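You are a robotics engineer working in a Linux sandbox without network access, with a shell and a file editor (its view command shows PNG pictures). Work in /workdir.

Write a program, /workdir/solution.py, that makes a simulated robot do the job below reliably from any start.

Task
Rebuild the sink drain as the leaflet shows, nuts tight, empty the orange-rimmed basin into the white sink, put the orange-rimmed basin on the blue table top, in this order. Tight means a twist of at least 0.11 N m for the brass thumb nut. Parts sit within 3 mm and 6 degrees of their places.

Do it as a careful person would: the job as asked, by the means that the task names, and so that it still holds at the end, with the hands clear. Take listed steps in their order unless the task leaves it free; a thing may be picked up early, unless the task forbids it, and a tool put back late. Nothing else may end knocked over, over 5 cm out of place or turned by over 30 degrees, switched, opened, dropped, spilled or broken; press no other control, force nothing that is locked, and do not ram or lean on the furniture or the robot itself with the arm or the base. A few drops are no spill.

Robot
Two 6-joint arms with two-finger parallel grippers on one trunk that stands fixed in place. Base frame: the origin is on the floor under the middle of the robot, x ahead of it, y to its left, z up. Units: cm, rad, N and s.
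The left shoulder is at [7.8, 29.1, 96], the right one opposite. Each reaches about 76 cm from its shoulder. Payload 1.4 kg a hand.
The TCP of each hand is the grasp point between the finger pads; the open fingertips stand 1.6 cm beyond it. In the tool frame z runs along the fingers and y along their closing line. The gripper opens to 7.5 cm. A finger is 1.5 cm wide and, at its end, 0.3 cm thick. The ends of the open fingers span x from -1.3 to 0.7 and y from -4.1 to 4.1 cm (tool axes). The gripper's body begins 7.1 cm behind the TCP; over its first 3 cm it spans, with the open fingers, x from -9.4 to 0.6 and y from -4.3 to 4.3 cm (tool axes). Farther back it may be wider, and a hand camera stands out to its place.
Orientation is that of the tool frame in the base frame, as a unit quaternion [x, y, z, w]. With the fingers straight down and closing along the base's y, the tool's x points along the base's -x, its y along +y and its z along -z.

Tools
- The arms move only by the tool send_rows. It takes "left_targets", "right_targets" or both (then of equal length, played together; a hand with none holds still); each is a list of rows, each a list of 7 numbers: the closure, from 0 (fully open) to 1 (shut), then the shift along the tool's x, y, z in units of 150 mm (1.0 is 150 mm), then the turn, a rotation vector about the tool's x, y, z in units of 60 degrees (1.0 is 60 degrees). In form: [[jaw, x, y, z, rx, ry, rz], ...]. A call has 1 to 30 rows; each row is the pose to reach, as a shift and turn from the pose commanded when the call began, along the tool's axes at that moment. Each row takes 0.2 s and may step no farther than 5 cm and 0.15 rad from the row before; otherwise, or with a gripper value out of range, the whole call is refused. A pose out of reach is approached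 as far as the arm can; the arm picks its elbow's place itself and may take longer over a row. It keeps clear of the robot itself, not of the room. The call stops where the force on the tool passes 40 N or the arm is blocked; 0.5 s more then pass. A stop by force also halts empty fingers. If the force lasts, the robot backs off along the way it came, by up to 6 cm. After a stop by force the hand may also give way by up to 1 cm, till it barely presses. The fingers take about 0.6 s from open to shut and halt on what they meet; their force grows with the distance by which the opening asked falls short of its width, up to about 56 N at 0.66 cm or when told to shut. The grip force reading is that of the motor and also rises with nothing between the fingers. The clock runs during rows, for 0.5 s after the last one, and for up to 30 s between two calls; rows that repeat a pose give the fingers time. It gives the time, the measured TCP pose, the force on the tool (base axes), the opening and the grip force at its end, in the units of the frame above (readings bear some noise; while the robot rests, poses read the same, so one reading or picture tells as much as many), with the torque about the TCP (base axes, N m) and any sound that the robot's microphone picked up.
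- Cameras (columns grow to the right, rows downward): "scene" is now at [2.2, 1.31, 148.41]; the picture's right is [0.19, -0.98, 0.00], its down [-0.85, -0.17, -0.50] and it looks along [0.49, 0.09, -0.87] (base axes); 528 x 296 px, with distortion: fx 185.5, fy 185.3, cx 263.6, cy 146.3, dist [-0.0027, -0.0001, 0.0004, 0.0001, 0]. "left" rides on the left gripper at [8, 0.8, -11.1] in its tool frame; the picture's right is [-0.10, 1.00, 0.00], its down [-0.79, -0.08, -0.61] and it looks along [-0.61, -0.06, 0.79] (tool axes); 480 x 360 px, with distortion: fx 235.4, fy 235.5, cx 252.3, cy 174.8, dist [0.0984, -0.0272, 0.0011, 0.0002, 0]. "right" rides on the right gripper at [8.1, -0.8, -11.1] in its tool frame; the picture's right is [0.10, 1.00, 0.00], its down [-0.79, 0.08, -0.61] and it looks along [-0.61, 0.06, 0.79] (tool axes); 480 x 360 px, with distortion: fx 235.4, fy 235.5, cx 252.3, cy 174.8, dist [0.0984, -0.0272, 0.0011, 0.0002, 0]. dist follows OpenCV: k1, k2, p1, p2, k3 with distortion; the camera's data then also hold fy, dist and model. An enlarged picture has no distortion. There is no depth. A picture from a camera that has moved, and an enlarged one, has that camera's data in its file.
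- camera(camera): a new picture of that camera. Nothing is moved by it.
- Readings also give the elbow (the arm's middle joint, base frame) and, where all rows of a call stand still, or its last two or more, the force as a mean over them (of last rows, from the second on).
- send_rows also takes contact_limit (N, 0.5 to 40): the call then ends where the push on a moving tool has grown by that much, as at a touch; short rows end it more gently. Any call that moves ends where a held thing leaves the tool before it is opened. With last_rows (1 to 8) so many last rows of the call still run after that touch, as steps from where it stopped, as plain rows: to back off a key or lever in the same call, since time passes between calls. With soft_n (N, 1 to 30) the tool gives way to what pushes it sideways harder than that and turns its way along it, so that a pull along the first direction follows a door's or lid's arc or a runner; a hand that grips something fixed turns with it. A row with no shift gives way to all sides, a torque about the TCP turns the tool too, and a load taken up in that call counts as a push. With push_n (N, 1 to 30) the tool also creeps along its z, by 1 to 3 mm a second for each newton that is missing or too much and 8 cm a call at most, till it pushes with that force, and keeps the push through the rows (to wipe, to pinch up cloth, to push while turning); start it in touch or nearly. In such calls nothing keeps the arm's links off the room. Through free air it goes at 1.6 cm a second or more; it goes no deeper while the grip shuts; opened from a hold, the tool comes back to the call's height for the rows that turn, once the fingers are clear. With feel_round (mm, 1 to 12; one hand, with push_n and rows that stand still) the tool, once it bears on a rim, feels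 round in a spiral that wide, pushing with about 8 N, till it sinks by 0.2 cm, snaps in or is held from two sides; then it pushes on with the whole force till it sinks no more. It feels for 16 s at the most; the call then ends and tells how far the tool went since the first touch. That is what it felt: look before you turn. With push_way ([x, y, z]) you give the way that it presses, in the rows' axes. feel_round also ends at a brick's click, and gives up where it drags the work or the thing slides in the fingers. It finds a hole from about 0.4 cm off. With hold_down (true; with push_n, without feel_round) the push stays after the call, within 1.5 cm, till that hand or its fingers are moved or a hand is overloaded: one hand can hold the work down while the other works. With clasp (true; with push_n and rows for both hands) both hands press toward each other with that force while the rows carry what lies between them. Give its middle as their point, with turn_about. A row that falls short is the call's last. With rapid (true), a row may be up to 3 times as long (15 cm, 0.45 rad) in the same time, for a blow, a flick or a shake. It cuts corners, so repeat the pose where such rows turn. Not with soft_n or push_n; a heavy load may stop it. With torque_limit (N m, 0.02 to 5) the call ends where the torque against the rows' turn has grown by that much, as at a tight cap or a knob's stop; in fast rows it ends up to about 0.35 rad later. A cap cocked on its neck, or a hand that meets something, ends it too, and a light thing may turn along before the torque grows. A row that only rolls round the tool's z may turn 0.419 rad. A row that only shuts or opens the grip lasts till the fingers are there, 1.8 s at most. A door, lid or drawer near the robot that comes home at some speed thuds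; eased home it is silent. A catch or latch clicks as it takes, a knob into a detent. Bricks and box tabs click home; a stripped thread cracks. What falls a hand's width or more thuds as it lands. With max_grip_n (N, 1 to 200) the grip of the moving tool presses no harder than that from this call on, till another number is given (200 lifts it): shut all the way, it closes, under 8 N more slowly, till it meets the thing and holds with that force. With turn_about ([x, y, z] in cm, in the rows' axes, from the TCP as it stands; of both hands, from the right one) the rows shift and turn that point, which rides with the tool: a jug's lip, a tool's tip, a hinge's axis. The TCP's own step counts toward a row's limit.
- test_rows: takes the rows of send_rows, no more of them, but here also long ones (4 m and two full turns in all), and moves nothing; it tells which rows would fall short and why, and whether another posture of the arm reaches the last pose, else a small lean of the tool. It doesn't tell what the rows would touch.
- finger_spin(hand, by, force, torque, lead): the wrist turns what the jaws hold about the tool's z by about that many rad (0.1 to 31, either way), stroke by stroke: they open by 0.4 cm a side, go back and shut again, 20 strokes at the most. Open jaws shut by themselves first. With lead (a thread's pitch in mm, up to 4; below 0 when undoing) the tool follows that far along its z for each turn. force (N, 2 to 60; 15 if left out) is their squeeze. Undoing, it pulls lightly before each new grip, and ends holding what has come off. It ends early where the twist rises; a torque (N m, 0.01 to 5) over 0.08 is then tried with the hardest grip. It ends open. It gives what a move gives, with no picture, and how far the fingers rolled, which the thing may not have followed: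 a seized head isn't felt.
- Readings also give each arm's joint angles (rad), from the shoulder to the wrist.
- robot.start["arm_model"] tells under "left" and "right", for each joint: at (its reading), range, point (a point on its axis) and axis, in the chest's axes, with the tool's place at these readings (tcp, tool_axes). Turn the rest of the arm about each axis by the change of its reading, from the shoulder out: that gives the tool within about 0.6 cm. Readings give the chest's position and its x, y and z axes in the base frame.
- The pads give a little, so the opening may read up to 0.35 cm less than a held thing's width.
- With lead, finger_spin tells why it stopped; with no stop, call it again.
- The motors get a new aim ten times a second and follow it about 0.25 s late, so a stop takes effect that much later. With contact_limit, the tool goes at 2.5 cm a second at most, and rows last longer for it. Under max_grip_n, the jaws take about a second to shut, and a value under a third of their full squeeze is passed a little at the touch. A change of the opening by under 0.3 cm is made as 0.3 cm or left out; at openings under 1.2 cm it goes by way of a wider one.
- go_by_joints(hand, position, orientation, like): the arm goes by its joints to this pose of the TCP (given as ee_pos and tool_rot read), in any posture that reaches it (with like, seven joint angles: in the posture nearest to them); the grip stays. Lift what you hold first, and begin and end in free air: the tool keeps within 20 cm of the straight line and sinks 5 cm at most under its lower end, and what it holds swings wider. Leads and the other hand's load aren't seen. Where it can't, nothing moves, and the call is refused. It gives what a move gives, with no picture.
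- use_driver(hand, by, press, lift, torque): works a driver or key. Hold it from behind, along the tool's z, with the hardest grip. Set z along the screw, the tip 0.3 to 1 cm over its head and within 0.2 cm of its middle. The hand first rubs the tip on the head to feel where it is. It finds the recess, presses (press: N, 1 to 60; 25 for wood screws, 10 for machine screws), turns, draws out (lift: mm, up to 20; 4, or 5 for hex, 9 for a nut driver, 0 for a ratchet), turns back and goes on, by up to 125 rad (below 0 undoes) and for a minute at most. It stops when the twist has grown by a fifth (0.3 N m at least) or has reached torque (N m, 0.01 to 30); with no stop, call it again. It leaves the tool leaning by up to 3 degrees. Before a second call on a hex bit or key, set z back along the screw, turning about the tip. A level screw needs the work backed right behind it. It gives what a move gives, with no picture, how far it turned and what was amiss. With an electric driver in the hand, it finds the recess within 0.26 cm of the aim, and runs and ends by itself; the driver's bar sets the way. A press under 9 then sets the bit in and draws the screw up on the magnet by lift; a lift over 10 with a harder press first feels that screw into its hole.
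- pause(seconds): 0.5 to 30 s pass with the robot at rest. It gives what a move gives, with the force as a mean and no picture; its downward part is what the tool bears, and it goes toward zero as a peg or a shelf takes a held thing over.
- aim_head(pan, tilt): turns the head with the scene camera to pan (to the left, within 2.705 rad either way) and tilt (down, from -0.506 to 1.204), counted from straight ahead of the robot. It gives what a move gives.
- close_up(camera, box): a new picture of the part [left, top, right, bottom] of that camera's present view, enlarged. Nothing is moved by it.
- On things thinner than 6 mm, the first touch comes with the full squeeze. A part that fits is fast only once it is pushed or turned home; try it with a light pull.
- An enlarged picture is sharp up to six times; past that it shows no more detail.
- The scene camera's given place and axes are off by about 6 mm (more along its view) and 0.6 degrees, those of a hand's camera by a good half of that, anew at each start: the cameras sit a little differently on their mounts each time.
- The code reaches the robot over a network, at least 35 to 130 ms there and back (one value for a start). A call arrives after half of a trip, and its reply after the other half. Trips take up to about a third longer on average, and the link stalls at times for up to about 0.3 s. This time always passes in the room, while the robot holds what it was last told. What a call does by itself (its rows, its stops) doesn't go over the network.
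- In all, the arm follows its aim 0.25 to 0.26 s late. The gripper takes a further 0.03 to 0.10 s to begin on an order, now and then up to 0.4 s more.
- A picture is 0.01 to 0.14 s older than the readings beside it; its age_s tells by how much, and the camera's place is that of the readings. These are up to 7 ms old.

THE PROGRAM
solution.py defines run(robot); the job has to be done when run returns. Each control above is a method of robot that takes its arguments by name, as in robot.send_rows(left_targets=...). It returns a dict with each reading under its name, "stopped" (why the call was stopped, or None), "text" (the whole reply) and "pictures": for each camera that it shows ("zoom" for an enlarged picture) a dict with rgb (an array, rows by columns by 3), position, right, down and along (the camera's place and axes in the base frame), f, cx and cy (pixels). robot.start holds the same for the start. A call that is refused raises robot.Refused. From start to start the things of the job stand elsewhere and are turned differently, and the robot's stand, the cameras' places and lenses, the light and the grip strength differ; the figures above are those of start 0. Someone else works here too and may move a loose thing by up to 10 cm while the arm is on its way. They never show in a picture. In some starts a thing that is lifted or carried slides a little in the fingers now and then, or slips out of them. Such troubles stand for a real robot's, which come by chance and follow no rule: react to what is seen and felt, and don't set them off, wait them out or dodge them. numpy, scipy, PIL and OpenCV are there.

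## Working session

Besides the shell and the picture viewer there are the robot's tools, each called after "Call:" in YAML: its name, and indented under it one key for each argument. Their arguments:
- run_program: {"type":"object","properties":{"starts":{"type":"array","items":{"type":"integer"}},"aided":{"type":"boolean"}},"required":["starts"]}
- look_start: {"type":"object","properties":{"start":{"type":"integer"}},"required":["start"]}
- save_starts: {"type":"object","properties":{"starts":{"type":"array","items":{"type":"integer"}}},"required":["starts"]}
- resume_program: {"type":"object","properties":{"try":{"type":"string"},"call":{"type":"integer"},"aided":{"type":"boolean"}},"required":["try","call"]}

Start 0 reads:
clock: 0.0
left_ee_pos: [29.26, 16.11, 101.19]
left_tool_rot: [0.0, 1.0, 0.002, 0.0]
left_force: [0.2, 0.4, -0.2]
left_wrist_torque: [0.0, 0.05, -0.01]
left_finger_gap: 7.5
left_grasp_force: 0.0
left_joint angles: [0.468, 0.152, 0.0, 1.536, 1.457, 1.574, 0.466]
left_elbow: [11.3, 27.28, 122.1]
right_ee_pos: [25.92, -8.52, 101.19]
right_tool_rot: [-0.001, 1.0, -0.001, -0.001]
right_force: [-0.2, -0.3, 0.0]
right_wrist_torque: [0.03, -0.02, 0.01]
right_finger_gap: 7.5
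right_grasp_force: 0.1
right_joint angles: [0.724, 0.209, 0.0, 1.466, 1.468, 1.571, 0.723]
right_elbow: [11.6, -25.0, 121.8]
chest position: [-0.01, -0.01, 96.02]
chest axes: [[1.0, 0.0, 0.0], [0.0, 1.0, 0.0], [0.0, 0.0, 1.0]]
head pan, tilt: [0.192, 1.052]
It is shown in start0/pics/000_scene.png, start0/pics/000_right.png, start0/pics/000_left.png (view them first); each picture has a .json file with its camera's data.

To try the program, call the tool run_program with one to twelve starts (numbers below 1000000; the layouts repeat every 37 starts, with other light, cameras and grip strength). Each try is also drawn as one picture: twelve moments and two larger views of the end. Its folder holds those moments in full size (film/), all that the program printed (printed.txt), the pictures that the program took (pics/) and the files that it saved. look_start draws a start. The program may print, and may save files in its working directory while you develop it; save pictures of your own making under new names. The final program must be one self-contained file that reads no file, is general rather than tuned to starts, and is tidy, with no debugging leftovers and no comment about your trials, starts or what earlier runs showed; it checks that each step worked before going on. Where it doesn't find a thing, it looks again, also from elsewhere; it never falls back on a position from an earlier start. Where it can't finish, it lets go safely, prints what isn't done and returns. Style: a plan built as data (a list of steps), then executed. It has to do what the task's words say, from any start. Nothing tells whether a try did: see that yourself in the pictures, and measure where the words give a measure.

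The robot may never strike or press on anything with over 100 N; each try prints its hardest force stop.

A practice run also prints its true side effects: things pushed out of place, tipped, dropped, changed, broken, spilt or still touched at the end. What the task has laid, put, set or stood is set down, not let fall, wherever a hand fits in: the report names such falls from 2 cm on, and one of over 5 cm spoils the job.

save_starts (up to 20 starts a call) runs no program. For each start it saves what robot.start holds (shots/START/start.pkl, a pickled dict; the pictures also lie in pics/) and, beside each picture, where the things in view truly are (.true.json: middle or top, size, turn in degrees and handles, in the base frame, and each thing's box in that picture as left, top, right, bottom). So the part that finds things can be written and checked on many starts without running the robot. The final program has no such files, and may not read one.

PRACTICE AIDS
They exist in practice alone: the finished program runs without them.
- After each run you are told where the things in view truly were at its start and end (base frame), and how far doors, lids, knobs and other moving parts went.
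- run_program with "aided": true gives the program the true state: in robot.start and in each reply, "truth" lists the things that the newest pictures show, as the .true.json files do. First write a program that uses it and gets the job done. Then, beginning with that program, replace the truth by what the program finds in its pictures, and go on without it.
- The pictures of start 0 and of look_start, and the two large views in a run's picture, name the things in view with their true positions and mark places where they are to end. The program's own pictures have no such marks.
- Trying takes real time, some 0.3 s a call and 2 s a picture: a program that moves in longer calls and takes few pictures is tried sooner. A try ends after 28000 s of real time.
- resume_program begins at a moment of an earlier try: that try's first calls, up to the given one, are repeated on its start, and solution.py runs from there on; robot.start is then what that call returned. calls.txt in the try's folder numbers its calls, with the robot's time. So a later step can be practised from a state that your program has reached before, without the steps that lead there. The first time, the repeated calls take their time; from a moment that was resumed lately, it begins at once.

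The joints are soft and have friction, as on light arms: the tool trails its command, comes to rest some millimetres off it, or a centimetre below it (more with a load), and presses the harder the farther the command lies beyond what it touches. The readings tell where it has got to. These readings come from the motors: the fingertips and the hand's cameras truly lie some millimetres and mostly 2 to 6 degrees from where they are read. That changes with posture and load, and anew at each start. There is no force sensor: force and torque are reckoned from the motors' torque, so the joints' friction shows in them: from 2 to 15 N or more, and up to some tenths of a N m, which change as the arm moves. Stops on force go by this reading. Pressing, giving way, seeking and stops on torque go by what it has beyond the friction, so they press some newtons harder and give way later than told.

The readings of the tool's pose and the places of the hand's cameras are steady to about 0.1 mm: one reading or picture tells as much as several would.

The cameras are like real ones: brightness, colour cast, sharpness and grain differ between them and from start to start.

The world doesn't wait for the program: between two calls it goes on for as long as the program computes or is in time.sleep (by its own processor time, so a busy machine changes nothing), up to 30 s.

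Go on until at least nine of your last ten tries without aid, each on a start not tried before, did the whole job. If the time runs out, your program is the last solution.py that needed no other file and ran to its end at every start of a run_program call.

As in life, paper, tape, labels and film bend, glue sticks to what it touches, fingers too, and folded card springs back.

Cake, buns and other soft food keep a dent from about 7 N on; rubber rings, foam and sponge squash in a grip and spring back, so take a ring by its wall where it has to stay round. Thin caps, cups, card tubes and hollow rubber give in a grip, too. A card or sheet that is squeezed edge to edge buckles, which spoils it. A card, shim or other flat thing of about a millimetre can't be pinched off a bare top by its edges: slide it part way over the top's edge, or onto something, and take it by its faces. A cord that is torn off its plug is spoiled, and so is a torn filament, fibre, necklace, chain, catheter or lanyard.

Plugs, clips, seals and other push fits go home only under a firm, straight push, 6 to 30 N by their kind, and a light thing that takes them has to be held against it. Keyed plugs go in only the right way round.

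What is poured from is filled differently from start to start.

```bash
cd /workdir; ls -laR . | head -50; cat start0/pics/*.json; nproc; free -g; python3 -c "import cv2, scipy, numpy; print(cv2.__version__, scipy.__version__, numpy.__version__)"
```

```text
.:
total 16
drwxr-xr-x  4 agent agent 4096 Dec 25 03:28 .
drwxr-xr-x 22 root  root  4096 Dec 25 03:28 ..
drwxr-xr-x  2 agent agent 4096 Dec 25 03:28 pics
drwxr-xr-x  3 agent agent 4096 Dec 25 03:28 start0

./pics:
total 8
drwxr-xr-x 2 agent agent 4096 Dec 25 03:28 .
drwxr-xr-x 4 agent agent 4096 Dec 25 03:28 ..

./start0:
total 12
drwxr-xr-x 3 agent agent 4096 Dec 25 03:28 .
drwxr-xr-x 4 agent agent 4096 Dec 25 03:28 ..
drwxr-xr-x 2 agent agent 4096 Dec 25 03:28 pics

./start0/pics:
total 728
drwxr-xr-x 2 agent agent   4096 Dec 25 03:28 .
drwxr-xr-x 3 agent agent   4096 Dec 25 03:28 ..
-rw-r--r-- 1 agent agent    275 Jan  1  1970 000_left.json
-rw-r--r-- 1 agent agent 251609 Jan  1  1970 000_left.png
-rw-r--r-- 1 agent agent    273 Jan  1  1970 000_right.json
-rw-r--r-- 1 agent agent 242145 Jan  1  1970 000_right.png
-rw-r--r-- 1 agent agent    269 Jan  1  1970 000_scene.json
-rw-r--r-- 1 agent agent 221717 Jan  1  1970 000_scene.png
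{"position": [21.37, 16.81, 112.23], "right": [0.0979, 0.9952, 0.0045], "down": [0.7871, -0.0802, 0.6116], "along": [0.6091, -0.0563, -0.7912], "f": 235.4, "cx": 252.3, "cy": 174.8, "fy": 235.5, "dist": [0.0984, -0.0272, 0.0011, 0.0002, 0], "model": "radial", "age_s": 0.047}{"position": [17.9, -9.2, 112.16], "right": [-0.0988, 0.9951, -0.0005], "down": [0.7872, 0.0785, 0.6116], "along": [0.6087, 0.0601, -0.7912], "f": 235.4, "cx": 252.3, "cy": 174.8, "fy": 235.5, "dist": [0.0984, -0.0272, 0.0011, 0.0002, 0], "model": "radial", "age_s": 0.033}{"position": [2.2, 1.31, 148.41], "right": [0.19, -0.9818, 0.0], "down": [-0.8527, -0.165, -0.4957], "along": [0.4867, 0.0942, -0.8685], "f": 185.5, "cx": 263.6, "cy": 146.3, "fy": 185.3, "dist": [-0.0027, -0.0001, 0.0004, 0.0001, 0], "model": "radial", "age_s": 0.023}2
               total        used        free      shared  buff/cache   available
Mem:               3           0           3           0           0           3
Swap:              0           0           0
4.12.0 1.16.1 2.3.5
```

View /workdir/start0/pics/000_scene.png

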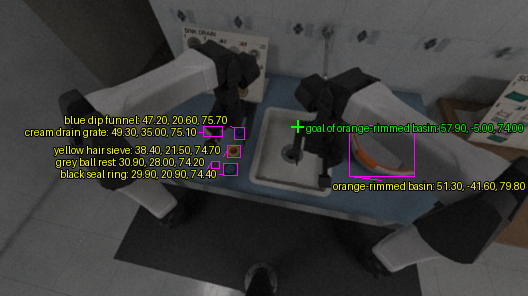

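View /workdir/start0/pics/000_right.png

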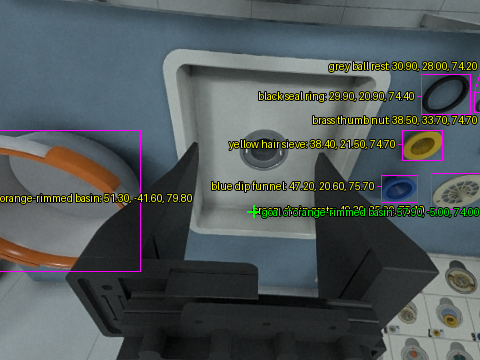

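View /workdir/start0/pics/000_left.png

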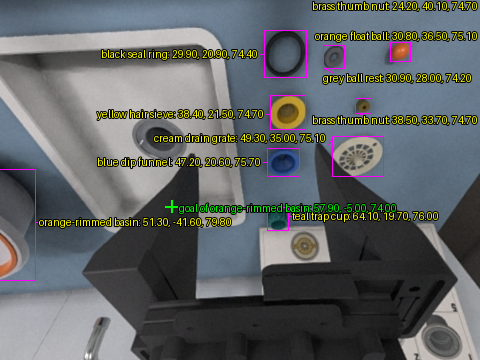

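Call:
save_starts:
  starts: [0,1,2,3,4,5,6,7,8,9,10,11,12,13,14,15,16,17,18,19]

```text
shots/0: start.pkl, pics/000_scene.true.json, pics/000_right.true.json, pics/000_left.true.json
shots/1: start.pkl, pics/000_scene.true.json, pics/000_right.true.json, pics/000_left.true.json
shots/2: start.pkl, pics/000_scene.true.json, pics/000_right.true.json, pics/000_left.true.json
shots/3: start.pkl, pics/000_scene.true.json, pics/000_right.true.json, pics/000_left.true.json
shots/4: start.pkl, pics/000_scene.true.json, pics/000_right.true.json, pics/000_left.true.json
shots/5: start.pkl, pics/000_scene.true.json, pics/000_right.true.json, pics/000_left.true.json
shots/6: start.pkl, pics/000_scene.true.json, pics/000_right.true.json, pics/000_left.true.json
shots/7: start.pkl, pics/000_scene.true.json, pics/000_right.true.json, pics/000_left.true.json
shots/8: start.pkl, pics/000_scene.true.json, pics/000_right.true.json, pics/000_left.true.json
shots/9: start.pkl, pics/000_scene.true.json, pics/000_right.true.json, pics/000_left.true.json
shots/10: start.pkl, pics/000_scene.true.json, pics/000_right.true.json, pics/000_left.true.json
shots/11: start.pkl, pics/000_scene.true.json, pics/000_right.true.json, pics/000_left.true.json
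shots/12: start.pkl, pics/000_scene.true.json, pics/000_right.true.json, pics/000_left.true.json
shots/13: start.pkl, pics/000_scene.true.json, pics/000_right.true.json, pics/000_left.true.json
shots/14: start.pkl, pics/000_scene.true.json, pics/000_right.true.json, pics/000_left.true.json
shots/15: start.pkl, pics/000_scene.true.json, pics/000_right.true.json, pics/000_left.true.json
shots/16: start.pkl, pics/000_scene.true.json, pics/000_right.true.json, pics/000_left.true.json
shots/17: start.pkl, pics/000_scene.true.json, pics/000_right.true.json, pics/000_left.true.json
shots/18: start.pkl, pics/000_scene.true.json, pics/000_right.true.json, pics/000_left.true.json
shots/19: start.pkl, pics/000_scene.true.json, pics/000_right.true.json, pics/000_left.true.json
```

Call:
look_start:
  start: 1

```text
clock: 0.0
left_ee_pos: [25.6, 47.2, 101.08]
left_tool_rot: [-0.003, 1.0, 0.007, 0.0]
left_force: [0.2, 0.0, -0.1]
left_wrist_torque: [-0.01, -0.01, -0.02]
left_finger_gap: 7.49
left_grasp_force: 0.1
left_joint angles: [-0.616, 0.086, 0.0, 1.614, 1.433, 1.581, -0.611]
left_elbow: [9.51, 32.51, 122.29]
right_ee_pos: [25.75, -9.02, 101.22]
right_tool_rot: [-0.002, 1.0, -0.001, -0.001]
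right_force: [-0.6, 0.0, 0.0]
right_wrist_torque: [0.0, 0.02, 0.0]
right_finger_gap: 7.49
right_grasp_force: 0.1
right_joint angles: [0.716, 0.192, 0.0, 1.489, 1.464, 1.571, 0.712]
right_elbow: [11.31, -25.41, 121.89]
chest position: [0.01, 0.0, 96.0]
chest axes: [[1.0, 0.0, 0.0], [0.0, 1.0, 0.0], [0.0, 0.0, 1.0]]
head pan, tilt: [0.183, 1.051]
pictures: runs/002_start1/pics/000_scene.png, runs/002_start1/pics/000_right.png, runs/002_start1/pics/000_left.png
```

```bash
cd /workdir; ls shots/0 shots/0/pics runs runs/*; for c in scene left right; do echo; echo $c; cat shots/0/pics/000_$c.true.json; done; python3 -c "
import pickle
s=pickle.load(open('shots/0/start.pkl','rb'))
for k,v in s.items():
    if k=='pictures':
        for c,p in v.items(): print(c,{a:(b if a!='rgb' else b.shape) for a,b in p.items()})
    else: print(k,repr(v))
"
```

```text
runs:
002_start1

runs/002_start1:
pics

shots/0:
pics
start.pkl

shots/0/pics:
000_left.json
000_left.png
000_left.true.json
000_right.json
000_right.png
000_right.true.json
000_scene.json
000_scene.png
000_scene.true.json

scene
{"time_s": 0.0, "things": [{"name": "teal trap cup", "centre": [64.1, 19.7, 76.0], "size": [4.4, 4.4, 4.0], "yaw": 89.0, "tilt": 0, "foot_top_z": [74.0, 78.0]}, {"name": "orange float ball", "centre": [30.8, 36.5, 75.1], "size": [2.2, 2.2, 2.2], "yaw": -75.0, "tilt": 0, "foot_top_z": [74.0, 76.2]}, {"name": "black seal ring", "centre": [29.9, 20.9, 74.4], "size": [5.6, 5.6, 0.8], "yaw": -46.0, "tilt": 0, "foot_top_z": [74.0, 74.8], "box": [223, 163, 237, 175]}, {"name": "blue dip funnel", "centre": [47.2, 20.6, 75.7], "size": [5.6, 5.6, 3.4], "yaw": -98.0, "tilt": 0, "foot_top_z": [74.0, 77.4], "box": [234, 127, 244, 139]}, {"name": "yellow hair sieve", "centre": [38.4, 21.5, 74.7], "size": [5.6,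 5.6, 1.5], "yaw": 179.0, "tilt": 0, "foot_top_z": [74.0, 75.5], "box": [227, 145, 240, 157]}, {"name": "cream drain grate", "centre": [49.3, 35.0, 75.1], "size": [9.4, 9.4, 2.2], "yaw": -45.0, "tilt": 0, "foot_top_z": [74.0, 76.2], "box": [203, 126, 222, 136]}, {"name": "brass thumb nut", "centre": [24.2, 40.1, 74.7], "size": [1.7, 1.7, 1.4], "yaw": -81.0, "tilt": 0, "foot_top_z": [74.0, 75.4]}, {"name": "brass thumb nut", "centre": [38.5, 33.7, 74.7], "size": [1.7, 1.7, 1.4], "yaw": 108.0, "tilt": 0, "foot_top_z": [74.0, 75.4]}, {"name": "orange-rimmed basin", "centre": [51.3, -41.6, 79.8], "size": [32.0, 30.7, 11.6], "yaw": -43.0, "tilt": 0, "foot_top_z": [74.0, 85.6], "handles": [[39.8, -31.1, 85.0], [62.7, -52.1, 85.0]], "box": [349, 125, 414, 176]}, {"name": "blue table top", "top": [57.9, -5.0, 74.0], "size": [128.0, 70.0], "yaw": -90.0}, {"name": "grey ball rest", "centre": [30.9, 28.0, 74.2], "size": [2.8, 2.8, 0.5], "yaw": -90.0, "tilt": 0, "foot_top_z": [74.0, 74.5], "box": [211, 161, 219, 168]}]}
left
{"time_s": 0.0, "things": [{"name": "teal trap cup", "centre": [64.1, 19.7, 76.0], "size": [4.4, 4.4, 4.0], "yaw": 89.0, "tilt": 0, "foot_top_z": [74.0, 78.0], "box": [267, 207, 288, 230]}, {"name": "orange float ball", "centre": [30.8, 36.5, 75.1], "size": [2.2, 2.2, 2.2], "yaw": -75.0, "tilt": 0, "foot_top_z": [74.0, 76.2], "box": [390, 42, 410, 61]}, {"name": "black seal ring", "centre": [29.9, 20.9, 74.4], "size": [5.6, 5.6, 0.8], "yaw": -46.0, "tilt": 0, "foot_top_z": [74.0, 74.8], "box": [264, 30, 306, 77]}, {"name": "blue dip funnel", "centre": [47.2, 20.6, 75.7], "size": [5.6, 5.6, 3.4], "yaw": -98.0, "tilt": 0, "foot_top_z": [74.0, 77.4], "box": [267, 148, 299, 176]}, {"name": "yellow hair sieve", "centre": [38.4, 21.5, 74.7], "size": [5.6, 5.6, 1.5], "yaw":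 179.0, "tilt": 0, "foot_top_z": [74.0, 75.5], "box": [270, 95, 305, 129]}, {"name": "cream drain grate", "centre": [49.3, 35.0, 75.1], "size": [9.4, 9.4, 2.2], "yaw": -45.0, "tilt": 0, "foot_top_z": [74.0, 76.2], "box": [332, 136, 383, 176]}, {"name": "brass thumb nut", "centre": [24.2, 40.1, 74.7], "size": [1.7, 1.7, 1.4], "yaw": -81.0, "tilt": 0, "foot_top_z": [74.0, 75.4], "box": [437, -17, 461, -5]}, {"name": "brass thumb nut", "centre": [38.5, 33.7, 74.7], "size": [1.7, 1.7, 1.4], "yaw": 108.0, "tilt": 0, "foot_top_z": [74.0, 75.4], "box": [355, 98, 371, 113]}, {"name": "orange-rimmed basin", "centre": [51.3, -41.6, 79.8], "size": [32.0, 30.7, 11.6], "yaw": -43.0, "tilt": 0, "foot_top_z": [74.0, 85.6], "handles": [[39.8, -31.1, 85.0], [62.7, -52.1, 85.0]], "box": [-5, 169, 35, 280]}, {"name": "blue table top", "top": [57.9, -5.0, 74.0], "size": [128.0, 70.0], "yaw": -90.0}, {"name": "grey ball rest", "centre": [30.9, 28.0, 74.2], "size": [2.8, 2.8, 0.5], "yaw": -90.0, "tilt": 0, "foot_top_z": [74.0, 74.5], "box": [323, 45, 344, 68]}]}
right
{"time_s": 0.0, "things": [{"name": "teal trap cup", "centre": [64.1, 19.7, 76.0], "size": [4.4, 4.4, 4.0], "yaw": 89.0, "tilt": 0, "foot_top_z": [74.0, 78.0]}, {"name": "orange float ball", "centre": [30.8, 36.5, 75.1], "size": [2.2, 2.2, 2.2], "yaw": -75.0, "tilt": 0, "foot_top_z": [74.0, 76.2]}, {"name": "black seal ring", "centre": [29.9, 20.9, 74.4], "size": [5.6, 5.6, 0.8], "yaw": -46.0, "tilt": 0, "foot_top_z": [74.0, 74.8], "box": [421, 74, 470, 114]}, {"name": "blue dip funnel", "centre": [47.2, 20.6, 75.7], "size": [5.6, 5.6, 3.4], "yaw": -98.0, "tilt": 0, "foot_top_z": [74.0, 77.4], "box": [381, 175, 417, 202]}, {"name": "yellow hair sieve", "centre": [38.4, 21.5, 74.7], "size": [5.6, 5.6, 1.5], "yaw": 179.0, "tilt":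 0, "foot_top_z": [74.0, 75.5], "box": [402, 130, 442, 160]}, {"name": "cream drain grate", "centre": [49.3, 35.0, 75.1], "size": [9.4, 9.4, 2.2], "yaw": -45.0, "tilt": 0, "foot_top_z": [74.0, 76.2], "box": [431, 173, 490, 209]}, {"name": "brass thumb nut", "centre": [24.2, 40.1, 74.7], "size": [1.7, 1.7, 1.4], "yaw": -81.0, "tilt": 0, "foot_top_z": [74.0, 75.4]}, {"name": "brass thumb nut", "centre": [38.5, 33.7, 74.7], "size": [1.7, 1.7, 1.4], "yaw": 108.0, "tilt": 0, "foot_top_z": [74.0, 75.4], "box": [483, 142, 502, 155]}, {"name": "orange-rimmed basin", "centre": [51.3, -41.6, 79.8], "size": [32.0, 30.7, 11.6], "yaw": -43.0, "tilt": 0, "foot_top_z": [74.0, 85.6], "handles": [[39.8, -31.1, 85.0], [62.7, -52.1, 85.0]], "box": [-4, 130, 140, 271]}, {"name": "blue table top", "top": [57.9, -5.0, 74.0], "size": [128.0, 70.0], "yaw": -90.0}, {"name": "grey ball rest", "centre": [30.9, 28.0, 74.2], "size": [2.8, 2.8, 0.5], "yaw": -90.0, "tilt": 0, "foot_top_z": [74.0, 74.5], "box": [474, 92, 500, 112]}]}stopped None
text 'clock: 0.0\nleft_ee_pos: [29.26, 16.11, 101.19]\nleft_tool_rot: [0.0, 1.0, 0.002, 0.0]\nleft_force: [0.2, 0.4, -0.2]\nleft_wrist_torque: [0.0, 0.05, -0.01]\nleft_finger_gap: 7.5\nleft_grasp_force: 0.0\nleft_joint angles: [0.468, 0.152, 0.0, 1.536, 1.457, 1.574, 0.466]\nleft_elbow: [11.3, 27.28, 122.1]\nright_ee_pos: [25.92, -8.52, 101.19]\nright_tool_rot: [-0.001, 1.0, -0.001, -0.001]\nright_force: [-0.2, -0.3, 0.0]\nright_wrist_torque: [0.03, -0.02, 0.01]\nright_finger_gap: 7.5\nright_grasp_force: 0.1\nright_joint angles: [0.724, 0.209, 0.0, 1.466, 1.468, 1.571, 0.723]\nright_elbow: [11.6, -25.0, 121.8]\nchest position: [-0.01, -0.01, 96.02]\nchest axes: [[1.0, 0.0, 0.0], [0.0, 1.0, 0.0], [0.0, 0.0, 1.0]]\nhead pan, tilt: [0.192, 1.052]'
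clock 0.0
left_ee_pos [29.26, 16.11, 101.19]
left_tool_rot [0.0, 1.0, 0.002, 0.0]
left_force [0.2, 0.4, -0.2]
left_wrist_torque [0.0, 0.05, -0.01]
left_finger_gap 7.5
left_grasp_force 0.0
left_joint angles [0.468, 0.152, 0.0, 1.536, 1.457, 1.574, 0.466]
left_elbow [11.3, 27.28, 122.1]
right_ee_pos [25.92, -8.52, 101.19]
right_tool_rot [-0.001, 1.0, -0.001, -0.001]
right_force [-0.2, -0.3, 0.0]
right_wrist_torque [0.03, -0.02, 0.01]
right_finger_gap 7.5
right_grasp_force 0.1
right_joint angles [0.724, 0.209, 0.0, 1.466, 1.468, 1.571, 0.723]
right_elbow [11.6, -25.0, 121.8]
chest position [-0.01, -0.01, 96.02]
chest axes [[1.0, 0.0, 0.0], [0.0, 1.0, 0.0], [0.0, 0.0, 1.0]]
head pan, tilt [0.192, 1.052]
scene {'position': array([  2.2 ,   1.31, 148.41]), 'right': array([ 0.19  , -0.9818,  0.    ]), 'down': array([-0.8527, -0.165 , -0.4957]), 'along': array([ 0.4867,  0.0942, -0.8685]), 'f': 185.5, 'cx': 263.6, 'cy': 146.3, 'fy': 185.3, 'dist': array([-0.0027, -0.0001,  0.0004,  0.0001,  0.    ]), 'model': 'radial', 'age_s': 0.023, 'rgb': (296, 528, 3)}
right {'position': array([ 17.9 ,  -9.2 , 112.16]), 'right': array([-9.880e-02,  9.951e-01, -5.000e-04]), 'down': array([0.7872, 0.0785, 0.6116]), 'along': array([ 0.6087,  0.0601, -0.7912]), 'f': 235.4, 'cx': 252.3, 'cy': 174.8, 'fy': 235.5, 'dist': array([ 0.0984, -0.0272,  0.0011,  0.0002,  0.    ]), 'model': 'radial', 'age_s': 0.033, 'rgb': (360, 480, 3)}
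left {'position': array([ 21.37,  16.81, 112.23]), 'right': array([0.0979, 0.9952, 0.0045]), 'down': array([ 0.7871, -0.0802,  0.6116]), 'along': array([ 0.6091, -0.0563, -0.7912]), 'f': 235.4, 'cx': 252.3, 'cy': 174.8, 'fy': 235.5, 'dist': array([ 0.0984, -0.0272,  0.0011,  0.0002,  0.    ]), 'model': 'radial', 'age_s': 0.047, 'rgb': (360, 480, 3)}
arm_model {'left': {'at': [0.46688, 0.15149, 0.0, 1.53537, 1.45718, 1.57411, 0.46653], 'range': [[-2.58309, 3.01942], [-1.53589, 2.05949], [0.0, 0.0], [0.03491, 3.05433], [-1.53589, 1.53589], [0.03491, 3.10669], [-2.05949, 2.05949]], 'point': [[6.0, 30.0, -4.09], [7.78, 29.1, 0.0], [7.78, 29.1, 0.0], [11.34, 27.3, 26.1], [33.69, 16.04, 29.22], [37.21, 14.27, 21.81], [33.68, 16.06, 18.29]], 'axis': [[0.0, 0.0, -1.0], [0.4501, 0.893, 0.0], [0.0, 0.0, 0.0], [0.4501, 0.893, 0.0], [0.4501, 0.893, 0.0], [0.893, -0.4501, -0.0025], [0.0008, -0.0041, 1.0]], 'slides': [False, False, False, False, False, False, False], 'tcp': [29.27, 16.12, 5.19], 'tool_axes': [[-1.0, 0.0003, 0.0008], [0.0003, 1.0, 0.0041], [-0.0008, 0.0041, -1.0]]}, 'right': {'at': [0.72396, 0.20961, 0.0, 1.46573, 1.46765, 1.5708, 0.72274], 'range': [[-2.58309, 3.01942], [-1.53589, 2.05949], [0.0, 0.0], [0.03491, 3.05433], [-1.53589, 1.53589], [0.03491, 3.10669], [-2.05949, 2.05949]], 'point': [[6.0, -30.0, -4.09], [7.5, -28.67, 0.0], [7.5, -28.67, 0.0], [11.61, -25.04, 25.82], [30.33, -8.48, 29.23], [33.29, -5.87, 21.83], [30.32, -8.49, 18.3]], 'axis': [[0.0, 0.0, 1.0], [-0.6624, 0.7492, 0.0], [0.0, 0.0, 0.0], [-0.6624, 0.7492, 0.0], [-0.6624, 0.7492, 0.0], [-0.7492, -0.6624, 0.0014], [-0.001, -0.001, -1.0]], 'slides': [False, False, False, False, False, False, False], 'tcp': [25.91, -8.51, 5.21], 'tool_axes': [[-1.0, -0.0013, 0.001], [-0.0013, 1.0, -0.001], [-0.001,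 -0.001, -1.0]]}}
```

View /workdir/runs/002_start1/pics/000_scene.png

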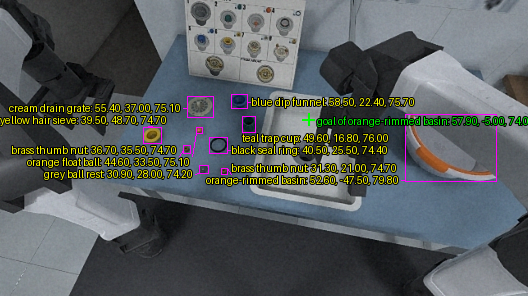

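```bash
cd /workdir; cat > tab.py <<'E'
import json,glob,pickle,os
for s in sorted(int(x) for x in os.listdir('shots')):
    T={}
    t=json.load(open(f'shots/{s}/pics/000_scene.true.json'))
    st=pickle.load(open(f'shots/{s}/start.pkl','rb'))
    print(s, st['left_ee_pos'], st['right_ee_pos'], st['head pan, tilt'])
    print('   ', '; '.join(f"{x['name'].split()[-1]} {x.get('centre',x.get('top'))} {x['size'] if x['name'].split()[-1] in ('basin','top') else ''} {x['yaw'] if x['name'].split()[-1] in ('basin','top') else ''}" for x in t['things']))
E
python3 tab.py
python3 - <<'E'
import cv2,numpy as np,pickle
ims=[pickle.load(open(f'/workdir/shots/{s}/start.pkl','rb'))['pictures']['scene']['rgb'] for s in range(20)]
m=np.vstack([np.hstack(ims[i*4:i*4+4]) for i in range(5)])
cv2.imwrite('/workdir/m.png',m[:,:,::-1])
E
cat > solution.py <<'E'
import numpy as np
from PIL import Image
def run(robot):
    r=robot.aim_head(pan=0.25,tilt=0.75)
    print(r['text'])
    r=robot.camera(camera='scene')
    print(r['text'])
    print(r.keys())
    r=robot.close_up(camera='scene',box=[170,40,350,180])
    print(r['text'])
    print({k:(v if k!='rgb' else v.shape) for k,v in r['pictures']['zoom'].items()})
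    for b in ([190,50,278,116],[250,50,338,116],[190,100,278,166],[250,100,338,166]):
        r=robot.close_up(camera='scene',box=b)
        print({k:(v if k!='rgb' else v.shape) for k,v in r['pictures']['zoom'].items()})
E
```

```text
0 [29.26, 16.11, 101.19] [25.92, -8.52, 101.19] [0.192, 1.052]
    cup [64.1, 19.7, 76.0]  ; ball [30.8, 36.5, 75.1]  ; ring [29.9, 20.9, 74.4]  ; funnel [47.2, 20.6, 75.7]  ; sieve [38.4, 21.5, 74.7]  ; grate [49.3, 35.0, 75.1]  ; nut [24.2, 40.1, 74.7]  ; nut [38.5, 33.7, 74.7]  ; basin [51.3, -41.6, 79.8] [32.0, 30.7, 11.6] -43.0; top [57.9, -5.0, 74.0] [128.0, 70.0] -90.0; rest [30.9, 28.0, 74.2]  
1 [25.6, 47.2, 101.08] [25.75, -9.02, 101.22] [0.183, 1.051]
    cup [49.6, 16.8, 76.0]  ; ball [44.6, 33.5, 75.1]  ; ring [40.5, 25.5, 74.4]  ; funnel [58.5, 22.4, 75.7]  ; sieve [39.5, 48.7, 74.7]  ; grate [55.4, 37.0, 75.1]  ; nut [36.7, 35.5, 74.7]  ; nut [31.3, 21.0, 74.7]  ; basin [52.6, -47.5, 79.8] [32.0, 30.7, 11.6] -40.0; top [57.9, -5.0, 74.0] [128.0, 70.0] -90.0; rest [30.9, 28.0, 74.2]  
2 [26.57, 45.55, 101.03] [25.36, -10.09, 101.17] [0.082, 1.045]
    cup [28.4, 18.5, 76.0]  ; ball [53.4, 11.5, 75.5]  ; ring [36.3, 16.5, 74.4]  ; funnel [62.3, 20.3, 75.7]  ; sieve [44.2, 22.7, 74.7]  ; grate [55.5, 43.1, 75.1]  ; nut [33.5, 41.5, 74.7]  ; nut [42.6, 39.2, 74.7]  ; basin [50.1, -48.1, 79.8] [32.0, 30.7, 11.6] -15.0; top [62.9, -5.0, 74.0] [128.0, 70.0] -90.0; rest [35.9, 28.0, 74.2]  
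3 [22.43, 49.99, 101.08] [26.81, -3.87, 101.14] [-0.068, 1.056]
    cup [61.6, 38.9, 76.0]  ; ball [43.9, 42.9, 75.1]  ; ring [54.0, 30.4, 74.4]  ; funnel [24.5, 49.0, 75.7]  ; sieve [41.6, 29.7, 74.7]  ; grate [59.8, 49.7, 75.1]  ; nut [32.6, 47.4, 74.7]  ; nut [49.5, 44.8, 74.7]  ; basin [44.4, -35.7, 79.8] [32.0, 30.7, 11.6] 111.0; top [57.9, 5.0, 74.0] [128.0, 70.0] -90.0; rest [30.9, 38.0, 74.2]  
4 [26.43, 46.28, 101.13] [25.51, -9.88, 101.16] [0.086, 1.038]
    cup [56.4, 34.2, 76.0]  ; ball [45.9, 13.2, 75.1]  ; ring [46.3, 44.1, 74.4]  ; funnel [44.8, 26.6, 75.7]  ; sieve [32.5, 15.2, 74.7]  ; grate [60.1, 22.5, 75.1]  ; nut [47.2, 35.8, 74.7]  ; nut [39.4, 17.9, 74.7]  ; basin [55.3, -51.2, 79.8] [32.0, 30.7, 11.6] 28.0; top [62.9, -10.0, 74.0] [128.0, 70.0] -90.0; rest [35.9, 23.0, 74.2]  
5 [27.91, 43.58, 100.97] [27.68, -18.66, 101.21] [0.007, 1.059]
    cup [34.7, 16.7, 76.0]  ; ball [27.0, 5.7, 75.5]  ; ring [31.8, 34.3, 74.4]  ; funnel [60.0, 8.3, 75.7]  ; sieve [43.3, 15.4, 74.7]  ; grate [53.9, 32.7, 75.1]  ; nut [62.5, 19.3, 74.7]  ; nut [44.9, 44.2, 74.7]  ; basin [45.0, -53.5, 79.8] [32.0, 30.7, 11.6] -60.0; top [57.9, -10.0, 74.0] [128.0, 70.0] -90.0; rest [30.9, 23.0, 74.2]  
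6 [29.14, 16.3, 101.2] [26.85, -4.65, 101.19] [-0.023, 1.115]
    cup [31.9, 49.8, 76.0]  ; ball [23.9, 38.1, 75.1]  ; ring [48.7, 24.8, 74.4]  ; funnel [40.1, 26.7, 75.7]  ; sieve [35.2, 36.7, 74.7]  ; grate [48.1, 38.2, 75.1]  ; nut [25.5, 25.2, 74.7]  ; nut [28.4, 42.3, 74.7]  ; basin [46.9, -40.9, 79.8] [32.0, 30.7, 11.6] 22.0; top [52.9, 0.0, 74.0] [128.0, 70.0] -90.0; rest [25.9, 33.0, 74.2]  
7 [29.29, 16.16, 101.21] [26.0, -8.2, 101.21] [0.236, 1.08]
    cup [32.1, 36.2, 76.0]  ; ball [26.1, 39.7, 75.1]  ; ring [36.5, 44.6, 74.4]  ; funnel [48.6, 17.5, 75.7]  ; sieve [40.2, 27.4, 74.7]  ; grate [56.2, 32.9, 75.1]  ; nut [26.4, 27.8, 74.7]  ; nut [34.4, 20.4, 74.7]  ; basin [47.0, -46.1, 79.8] [32.0, 30.7, 11.6] -157.0; top [57.9, -5.0, 74.0] [128.0, 70.0] -90.0; rest [30.9, 28.0, 74.2]  
8 [30.39, 13.89, 101.24] [25.26, -10.38, 101.18] [-0.042, 1.052]
    cup [39.6, 29.0, 76.0]  ; ball [35.4, 18.0, 75.1]  ; ring [26.7, 24.0, 74.4]  ; funnel [53.6, 18.7, 75.7]  ; sieve [24.1, 42.1, 74.7]  ; grate [40.0, 43.8, 75.1]  ; nut [47.2, 21.2, 74.7]  ; nut [40.2, 23.4, 74.7]  ; basin [41.0, -43.5, 79.8] [32.0, 30.7, 11.6] -162.0; top [52.9, 0.0, 74.0] [128.0, 70.0] -90.0; rest [25.9, 33.0, 74.2]  
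9 [26.51, 6.74, 101.23] [31.96, -23.14, 101.2] [0.051, 1.152]
    cup [20.7, 32.9, 76.0]  ; ball [20.3, 12.1, 75.1]  ; ring [27.4, 11.5, 74.4]  ; funnel [45.1, 24.1, 75.7]  ; sieve [40.5, 10.3, 74.7]  ; grate [36.8, 36.1, 75.1]  ; nut [25.2, 19.5, 74.7]  ; nut [27.7, 27.3, 74.7]  ; basin [43.7, -50.5, 79.8] [32.0, 30.7, 11.6] 29.0; top [47.9, -10.0, 74.0] [128.0, 70.0] -90.0; rest [20.9, 23.0, 74.2]  
10 [19.71, 52.44, 101.11] [27.1, -3.08, 101.18] [-0.012, 1.052]
    cup [28.2, 44.1, 76.0]  ; ball [35.2, 42.8, 75.1]  ; ring [35.8, 29.5, 74.4]  ; funnel [52.5, 29.6, 75.7]  ; sieve [36.3, 53.8, 74.7]  ; grate [53.5, 40.1, 75.1]  ; nut [26.6, 55.2, 74.7]  ; nut [50.3, 48.9, 74.7]  ; basin [46.2, -35.4, 79.8] [32.0, 30.7, 11.6] -70.0; top [52.9, 5.0, 74.0] [128.0, 70.0] -90.0; rest [25.9, 38.0, 74.2]  
11 [25.96, 46.25, 100.84] [25.44, -9.97, 101.14] [0.201, 1.089]
    cup [32.4, 35.2, 76.0]  ; ball [21.4, 16.0, 75.1]  ; ring [50.1, 42.0, 74.4]  ; funnel [27.3, 15.7, 75.7]  ; sieve [43.0, 12.0, 74.7]  ; grate [49.3, 21.6, 75.1]  ; nut [23.1, 32.2, 74.7]  ; nut [33.9, 19.5, 74.7]  ; basin [52.9, -44.6, 79.8] [32.0, 30.7, 11.6] 176.0; top [52.9, -10.0, 74.0] [128.0, 70.0] -90.0; rest [25.9, 23.0, 74.2]  
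12 [22.08, 49.94, 101.27] [27.15, -2.52, 101.1] [-0.044, 1.066]
    cup [57.8, 35.9, 76.0]  ; ball [28.5, 23.5, 75.1]  ; ring [35.1, 31.4, 74.4]  ; funnel [46.5, 37.9, 75.7]  ; sieve [45.9, 29.3, 74.7]  ; grate [52.1, 50.9, 75.1]  ; nut [33.7, 52.6, 74.7]  ; nut [34.3, 48.8, 74.7]  ; basin [50.9, -34.2, 79.8] [32.0, 30.7, 11.6] -34.0; top [62.9, 5.0, 74.0] [128.0, 70.0] -90.0; rest [35.9, 38.0, 74.2]  
13 [32.97, 31.69, 101.21] [26.77, -4.98, 101.12] [0.019, 1.049]
    cup [52.0, 47.1, 76.0]  ; ball [36.5, 46.5, 75.1]  ; ring [33.4, 29.6, 74.4]  ; funnel [48.5, 24.7, 75.7]  ; sieve [28.7, 49.1, 74.7]  ; grate [46.1, 36.5, 75.1]  ; nut [43.2, 54.4, 74.7]  ; nut [36.5, 37.6, 74.7]  ; basin [46.2, -32.8, 79.8] [32.0, 30.7, 11.6] -13.0; top [57.9, 5.0, 74.0] [128.0, 70.0] -90.0; rest [30.9, 38.0, 74.2]  
14 [32.52, 22.45, 101.18] [26.15, -7.97, 101.18] [0.019, 1.063]
    cup [42.6, 25.5, 76.0]  ; ball [57.8, 50.6, 75.1]  ; ring [28.1, 26.0, 74.4]  ; funnel [50.8, 24.5, 75.7]  ; sieve [30.7, 50.3, 74.7]  ; grate [41.9, 36.2, 75.1]  ; nut [35.1, 25.4, 74.7]  ; nut [42.0, 52.8, 74.7]  ; basin [53.6, -36.3, 79.8] [32.0, 30.7, 11.6] 169.0; top [57.9, 0.0, 74.0] [128.0, 70.0] -90.0; rest [30.9, 33.0, 74.2]  
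15 [26.34, 45.67, 100.9] [29.77, -14.9, 101.17] [0.248, 1.093]
    cup [48.3, 17.0, 76.0]  ; ball [29.2, 20.1, 75.1]  ; ring [35.9, 27.4, 74.4]  ; funnel [57.2, 25.3, 75.7]  ; sieve [48.2, 30.7, 74.7]  ; grate [30.6, 39.7, 75.1]  ; nut [47.6, 23.7, 74.7]  ; nut [42.2, 13.6, 74.7]  ; basin [41.6, -46.2, 79.8] [32.0, 30.7, 11.6] -156.0; top [52.9, -5.0, 74.0] [128.0, 70.0] -90.0; rest [25.9, 28.0, 74.2]  
16 [27.18, 44.62, 101.02] [30.33, -13.94, 101.16] [-0.04, 0.885]
    cup [45.8, 27.8, 76.0]  ; ring [43.2, 17.7, 74.4]  ; funnel [51.7, 12.4, 75.7]  ; sieve [43.5, 38.7, 74.7]  ; grate [56.6, 23.1, 75.1]  ; nut [31.8, 8.4, 74.7]  ; nut [58.3, 32.9, 74.7]  ; basin [52.6, -47.2, 79.8] [32.0, 30.7, 11.6] -164.0; top [62.9, -10.0, 74.0] [128.0, 70.0] -90.0; rest [35.9, 23.0, 74.2]  
17 [29.65, 15.38, 101.21] [29.87, -14.79, 101.19] [0.075, 1.066]
    cup [39.5, 50.1, 76.0]  ; ball [26.2, 3.9, 75.5]  ; ring [30.2, 19.0, 74.4]  ; funnel [45.5, 19.9, 75.7]  ; sieve [58.5, 16.5, 74.7]  ; grate [54.1, 40.6, 75.1]  ; nut [50.8, 26.8, 74.7]  ; nut [37.0, 13.5, 74.7]  ; basin [48.8, -46.6, 79.8] [32.0, 30.7, 11.6] -20.0; top [57.9, -5.0, 74.0] [128.0, 70.0] -90.0; rest [30.9, 28.0, 74.2]  
18 [31.72, 23.6, 101.22] [26.84, -5.07, 101.21] [-0.077, 1.086]
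    cup [33.6, 33.3, 76.0]  ; ball [25.0, 48.6, 75.1]  ; ring [48.1, 29.6, 74.4]  ; funnel [37.4, 49.8, 75.7]  ; sieve [33.8, 41.2, 74.7]  ; grate [52.4, 44.2, 75.1]  ; nut [20.9, 37.7, 74.7]  ; nut [40.7, 36.3, 74.7]  ; basin [39.5, -34.0, 79.8] [32.0, 30.7, 11.6] -17.0; top [52.9, 5.0, 74.0] [128.0, 70.0] -90.0; rest [25.9, 38.0, 74.2]  
19 [25.73, 9.0, 101.22] [25.34, -9.98, 101.2] [0.159, 1.119]
    cup [24.3, 34.7, 76.0]  ; ball [34.0, 28.9, 75.1]  ; ring [23.6, 14.4, 74.4]  ; funnel [33.7, 11.1, 75.7]  ; sieve [47.5, 17.4, 74.7]  ; grate [48.3, 38.4, 75.1]  ; nut [29.6, 40.9, 74.7]  ; nut [21.3, 8.4, 74.7]  ; basin [44.2, -48.0, 79.8] [32.0, 30.7, 11.6] -124.0; top [52.9, -10.0, 74.0] [128.0, 70.0] -90.0; rest [25.9, 23.0, 74.2]  
```

View /workdir/m.png

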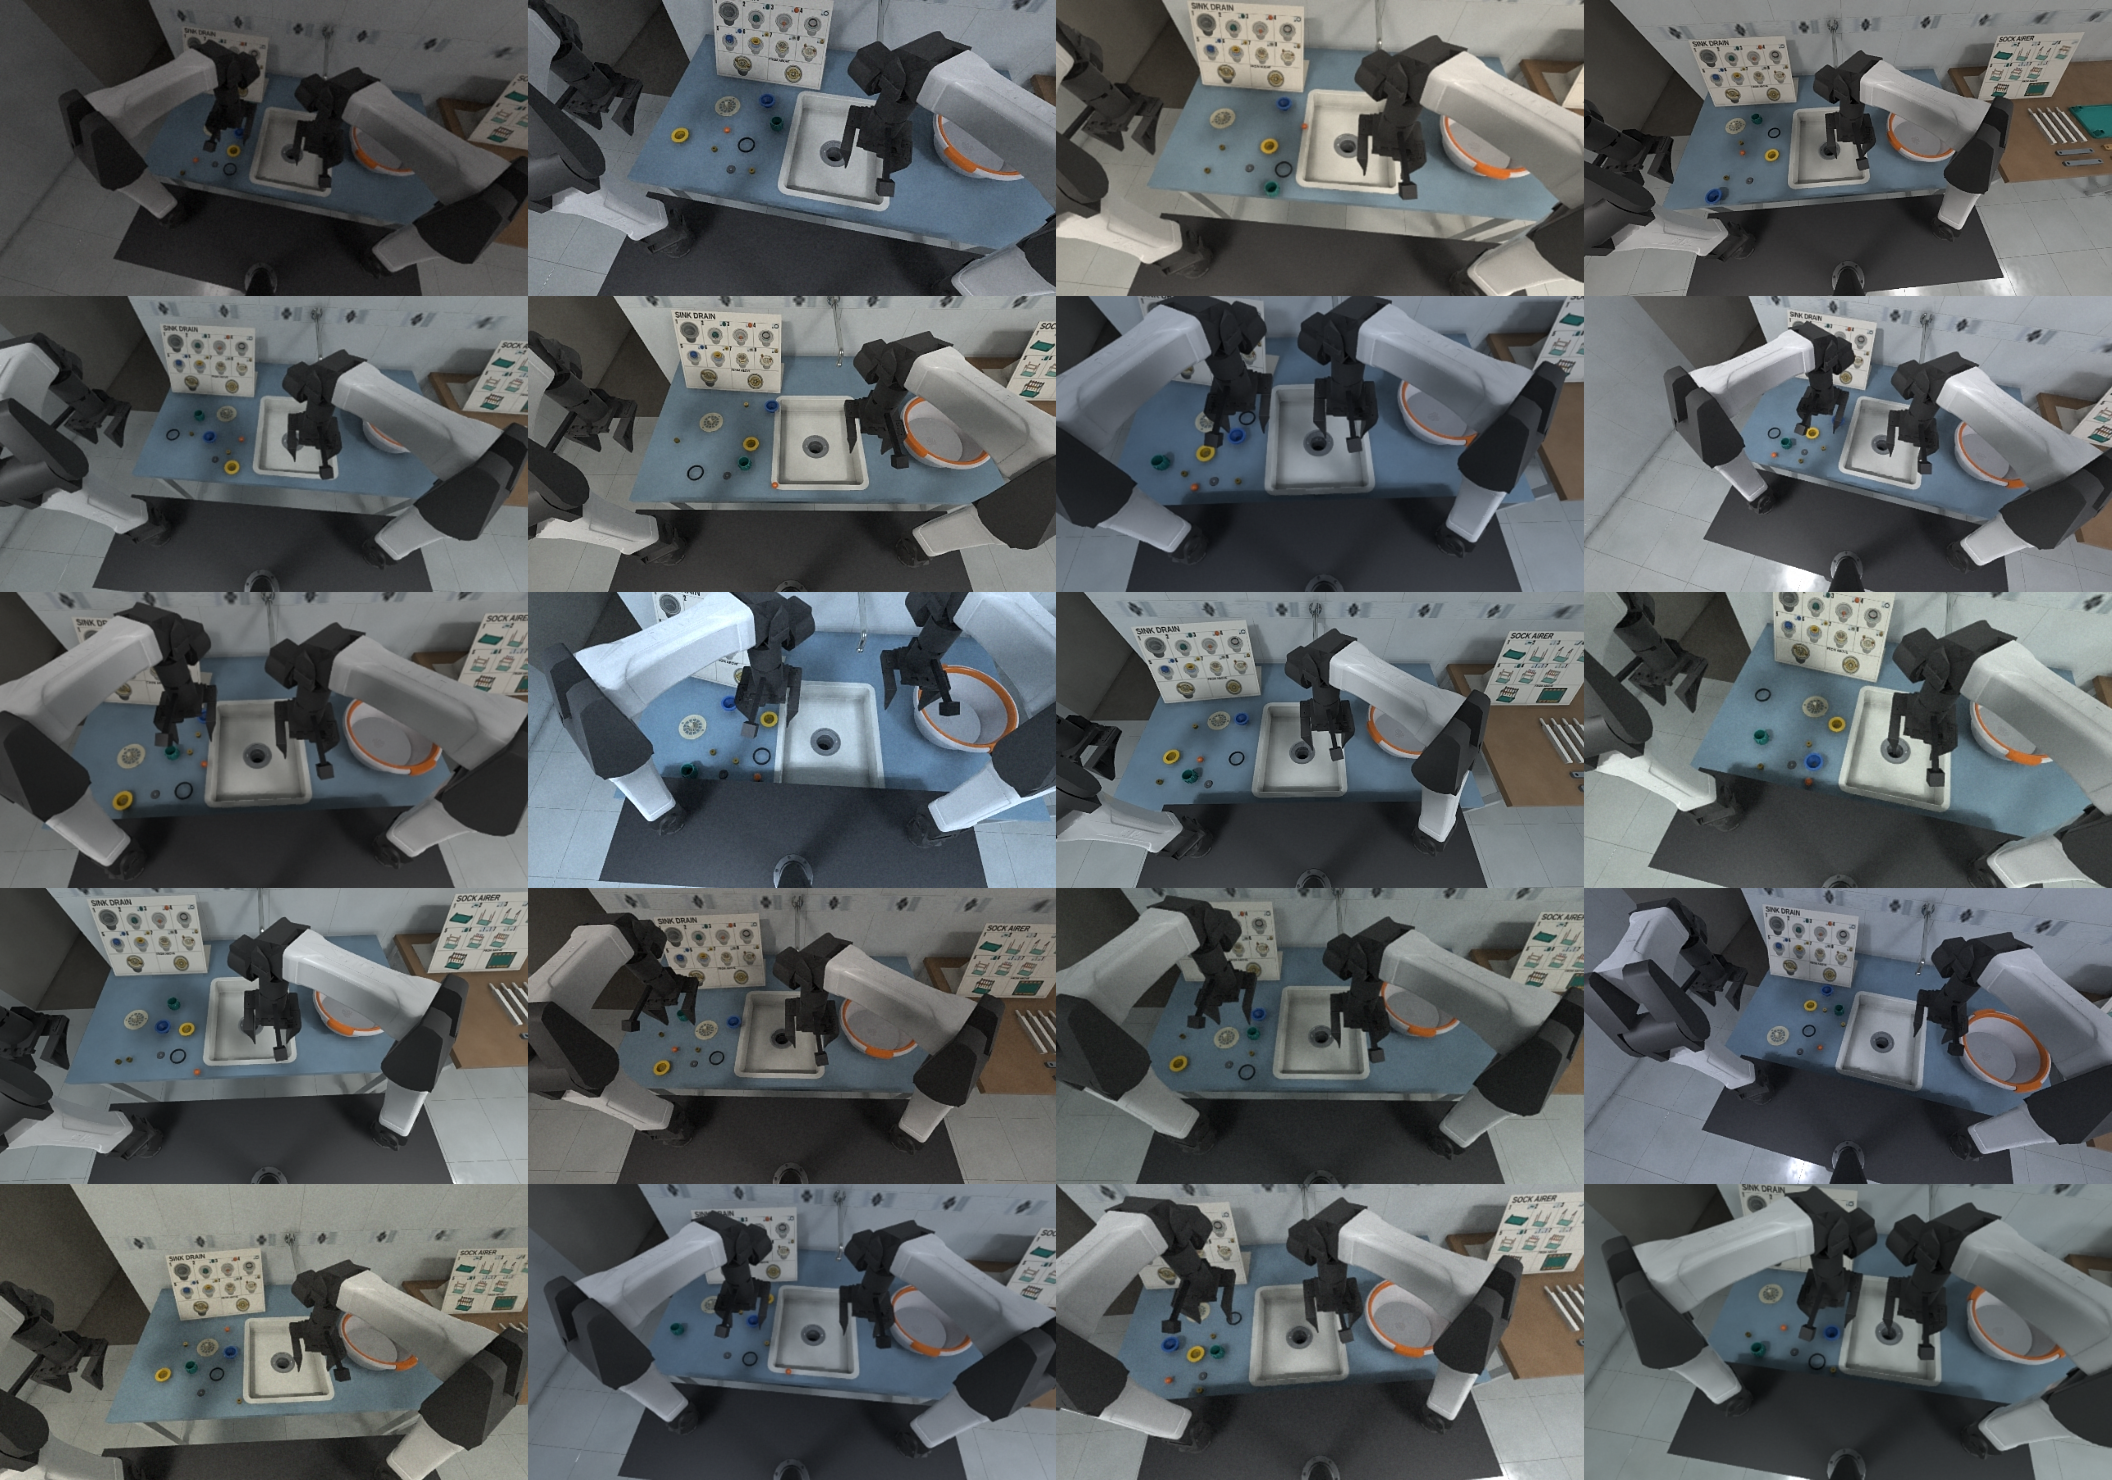

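Call:
run_program:
  starts: [1]
  aided: true

```text
start 1: the program ran to its end; ended at 2 s after 7 calls; force stops 0; side effects: none; picture: runs/003_start1/film.png
truly, at the start (base frame, cm): teal trap cup middle [49.6, 16.8, 76.0], turned -38.0 degrees; orange float ball middle [44.6, 33.5, 75.1], turned -16.0 degrees; black seal ring middle [40.5, 25.5, 74.4], turned 169.0 degrees; blue dip funnel middle [58.5, 22.4, 75.7], turned -53.0 degrees; yellow hair sieve middle [39.5, 48.7, 74.7], turned 149.0 degrees; cream drain grate middle [55.4, 37.0, 75.1], turned -18.0 degrees; brass thumb nut middle [36.7, 35.5, 74.7], turned -50.0 degrees; brass thumb nut middle [31.3, 21.0, 74.7], turned -17.0 degrees; orange-rimmed basin middle [52.6, -47.5, 79.8], turned -40.0 degrees; blue table top top [57.9, -5.0, 74.0], turned -90.0 degrees; grey ball rest middle [30.9, 28.0, 74.2], turned -90.0 degrees
truly, at the end (base frame, cm): teal trap cup middle [49.6, 16.8, 76.0], turned -38.0 degrees; orange float ball middle [44.6, 33.5, 75.1], turned -16.0 degrees; black seal ring middle [40.5, 25.5, 74.4], turned 169.0 degrees; blue dip funnel middle [58.5, 22.4, 75.7], turned -53.0 degrees; yellow hair sieve middle [39.5, 48.7, 74.7], turned 149.0 degrees; cream drain grate middle [55.4, 37.0, 75.1], turned -18.0 degrees; brass thumb nut middle [36.7, 35.5, 74.7], turned -50.0 degrees; brass thumb nut middle [31.3, 21.0, 74.7], turned -17.0 degrees; orange-rimmed basin middle [52.6, -47.5, 79.8], turned -40.0 degrees; blue table top top [57.9, -5.0, 74.0], turned -90.0 degrees; grey ball rest middle [30.9, 28.0, 74.2], turned -90.0 degrees
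clock: 1.2
left_ee_pos: [25.59, 47.21, 101.08]
left_tool_rot: [-0.003, 1.0, 0.007, 0.0]
left_force: [-1.1, 0.4, 0.2]
left_wrist_torque: [-0.01, 0.04, 0.02]
left_finger_gap: 7.49
left_grasp_force: 0.1
left_joint angles: [-0.616, 0.086, 0.0, 1.614, 1.433, 1.581, -0.611]
left_elbow: [9.51, 32.51, 122.29]
right_ee_pos: [25.75, -9.02, 101.22]
right_tool_rot: [-0.002, 1.0, -0.001, -0.001]
right_force: [0.7, -0.6, 0.1]
right_wrist_torque: [0.02, 0.02, 0.02]
right_finger_gap: 7.49
right_grasp_force: 0.1
right_joint angles: [0.716, 0.19, 0.0, 1.489, 1.464, 1.571, 0.712]
right_elbow: [11.31, -25.41, 121.89]
chest position: [0.01, 0.0, 96.0]
chest axes: [[1.0, 0.0, 0.0], [0.0, 1.0, 0.0], [0.0, 0.0, 1.0]]
head pan, tilt: [0.248, 0.752]
taken
dict_keys(['stopped', 'text', 'taken', 'truth', 'pictures'])
2.11 times; it has an f, cx and cy of its own
{'position': array([  3.84,   2.14, 150.78]), 'right': array([ 0.2459, -0.9693,  0.    ]), 'down': array([-0.6618, -0.1679, -0.7306]), 'along': array([ 0.7082,  0.1797, -0.6828]), 'f': 529.0, 'cx': 271.5, 'cy': 224.9, 'age_s': 0.032, 'rgb': (296, 528, 3)}
{'position': array([  3.84,   2.14, 150.78]), 'right': array([ 0.2459, -0.9693,  0.    ]), 'down': array([-0.6618, -0.1679, -0.7306]), 'along': array([ 0.7082,  0.1797, -0.6828]), 'f': 1120.3, 'cx': 396.4, 'cy': 431.7, 'age_s': 0.026, 'rgb': (296, 528, 3)}
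{'position': array([  3.84,   2.14, 150.78]), 'right': array([ 0.2459, -0.9693,  0.    ]), 'down': array([-0.6618, -0.1679, -0.7306]), 'along': array([ 0.7082,  0.1797, -0.6828]), 'f': 1121.7, 'cx': 127.8, 'cy': 431.9, 'age_s': 0.042, 'rgb': (296, 528, 3)}
{'position': array([  3.84,   2.14, 150.78]), 'right': array([ 0.2459, -0.9693,  0.    ]), 'down': array([-0.6618, -0.1679, -0.7306]), 'along': array([ 0.7082,  0.1797, -0.6828]), 'f': 1123.1, 'cx': 396.7, 'cy': 207.6, 'age_s': 0.036, 'rgb': (296, 528, 3)}
{'position': array([  3.84,   2.14, 150.78]), 'right': array([ 0.2459, -0.9693,  0.    ]), 'down': array([-0.6618, -0.1679, -0.7306]), 'along': array([ 0.7082,  0.1797, -0.6828]), 'f': 1123.1, 'cx': 127.6, 'cy': 207.6, 'age_s': 0.019, 'rgb': (296, 528, 3)}
```

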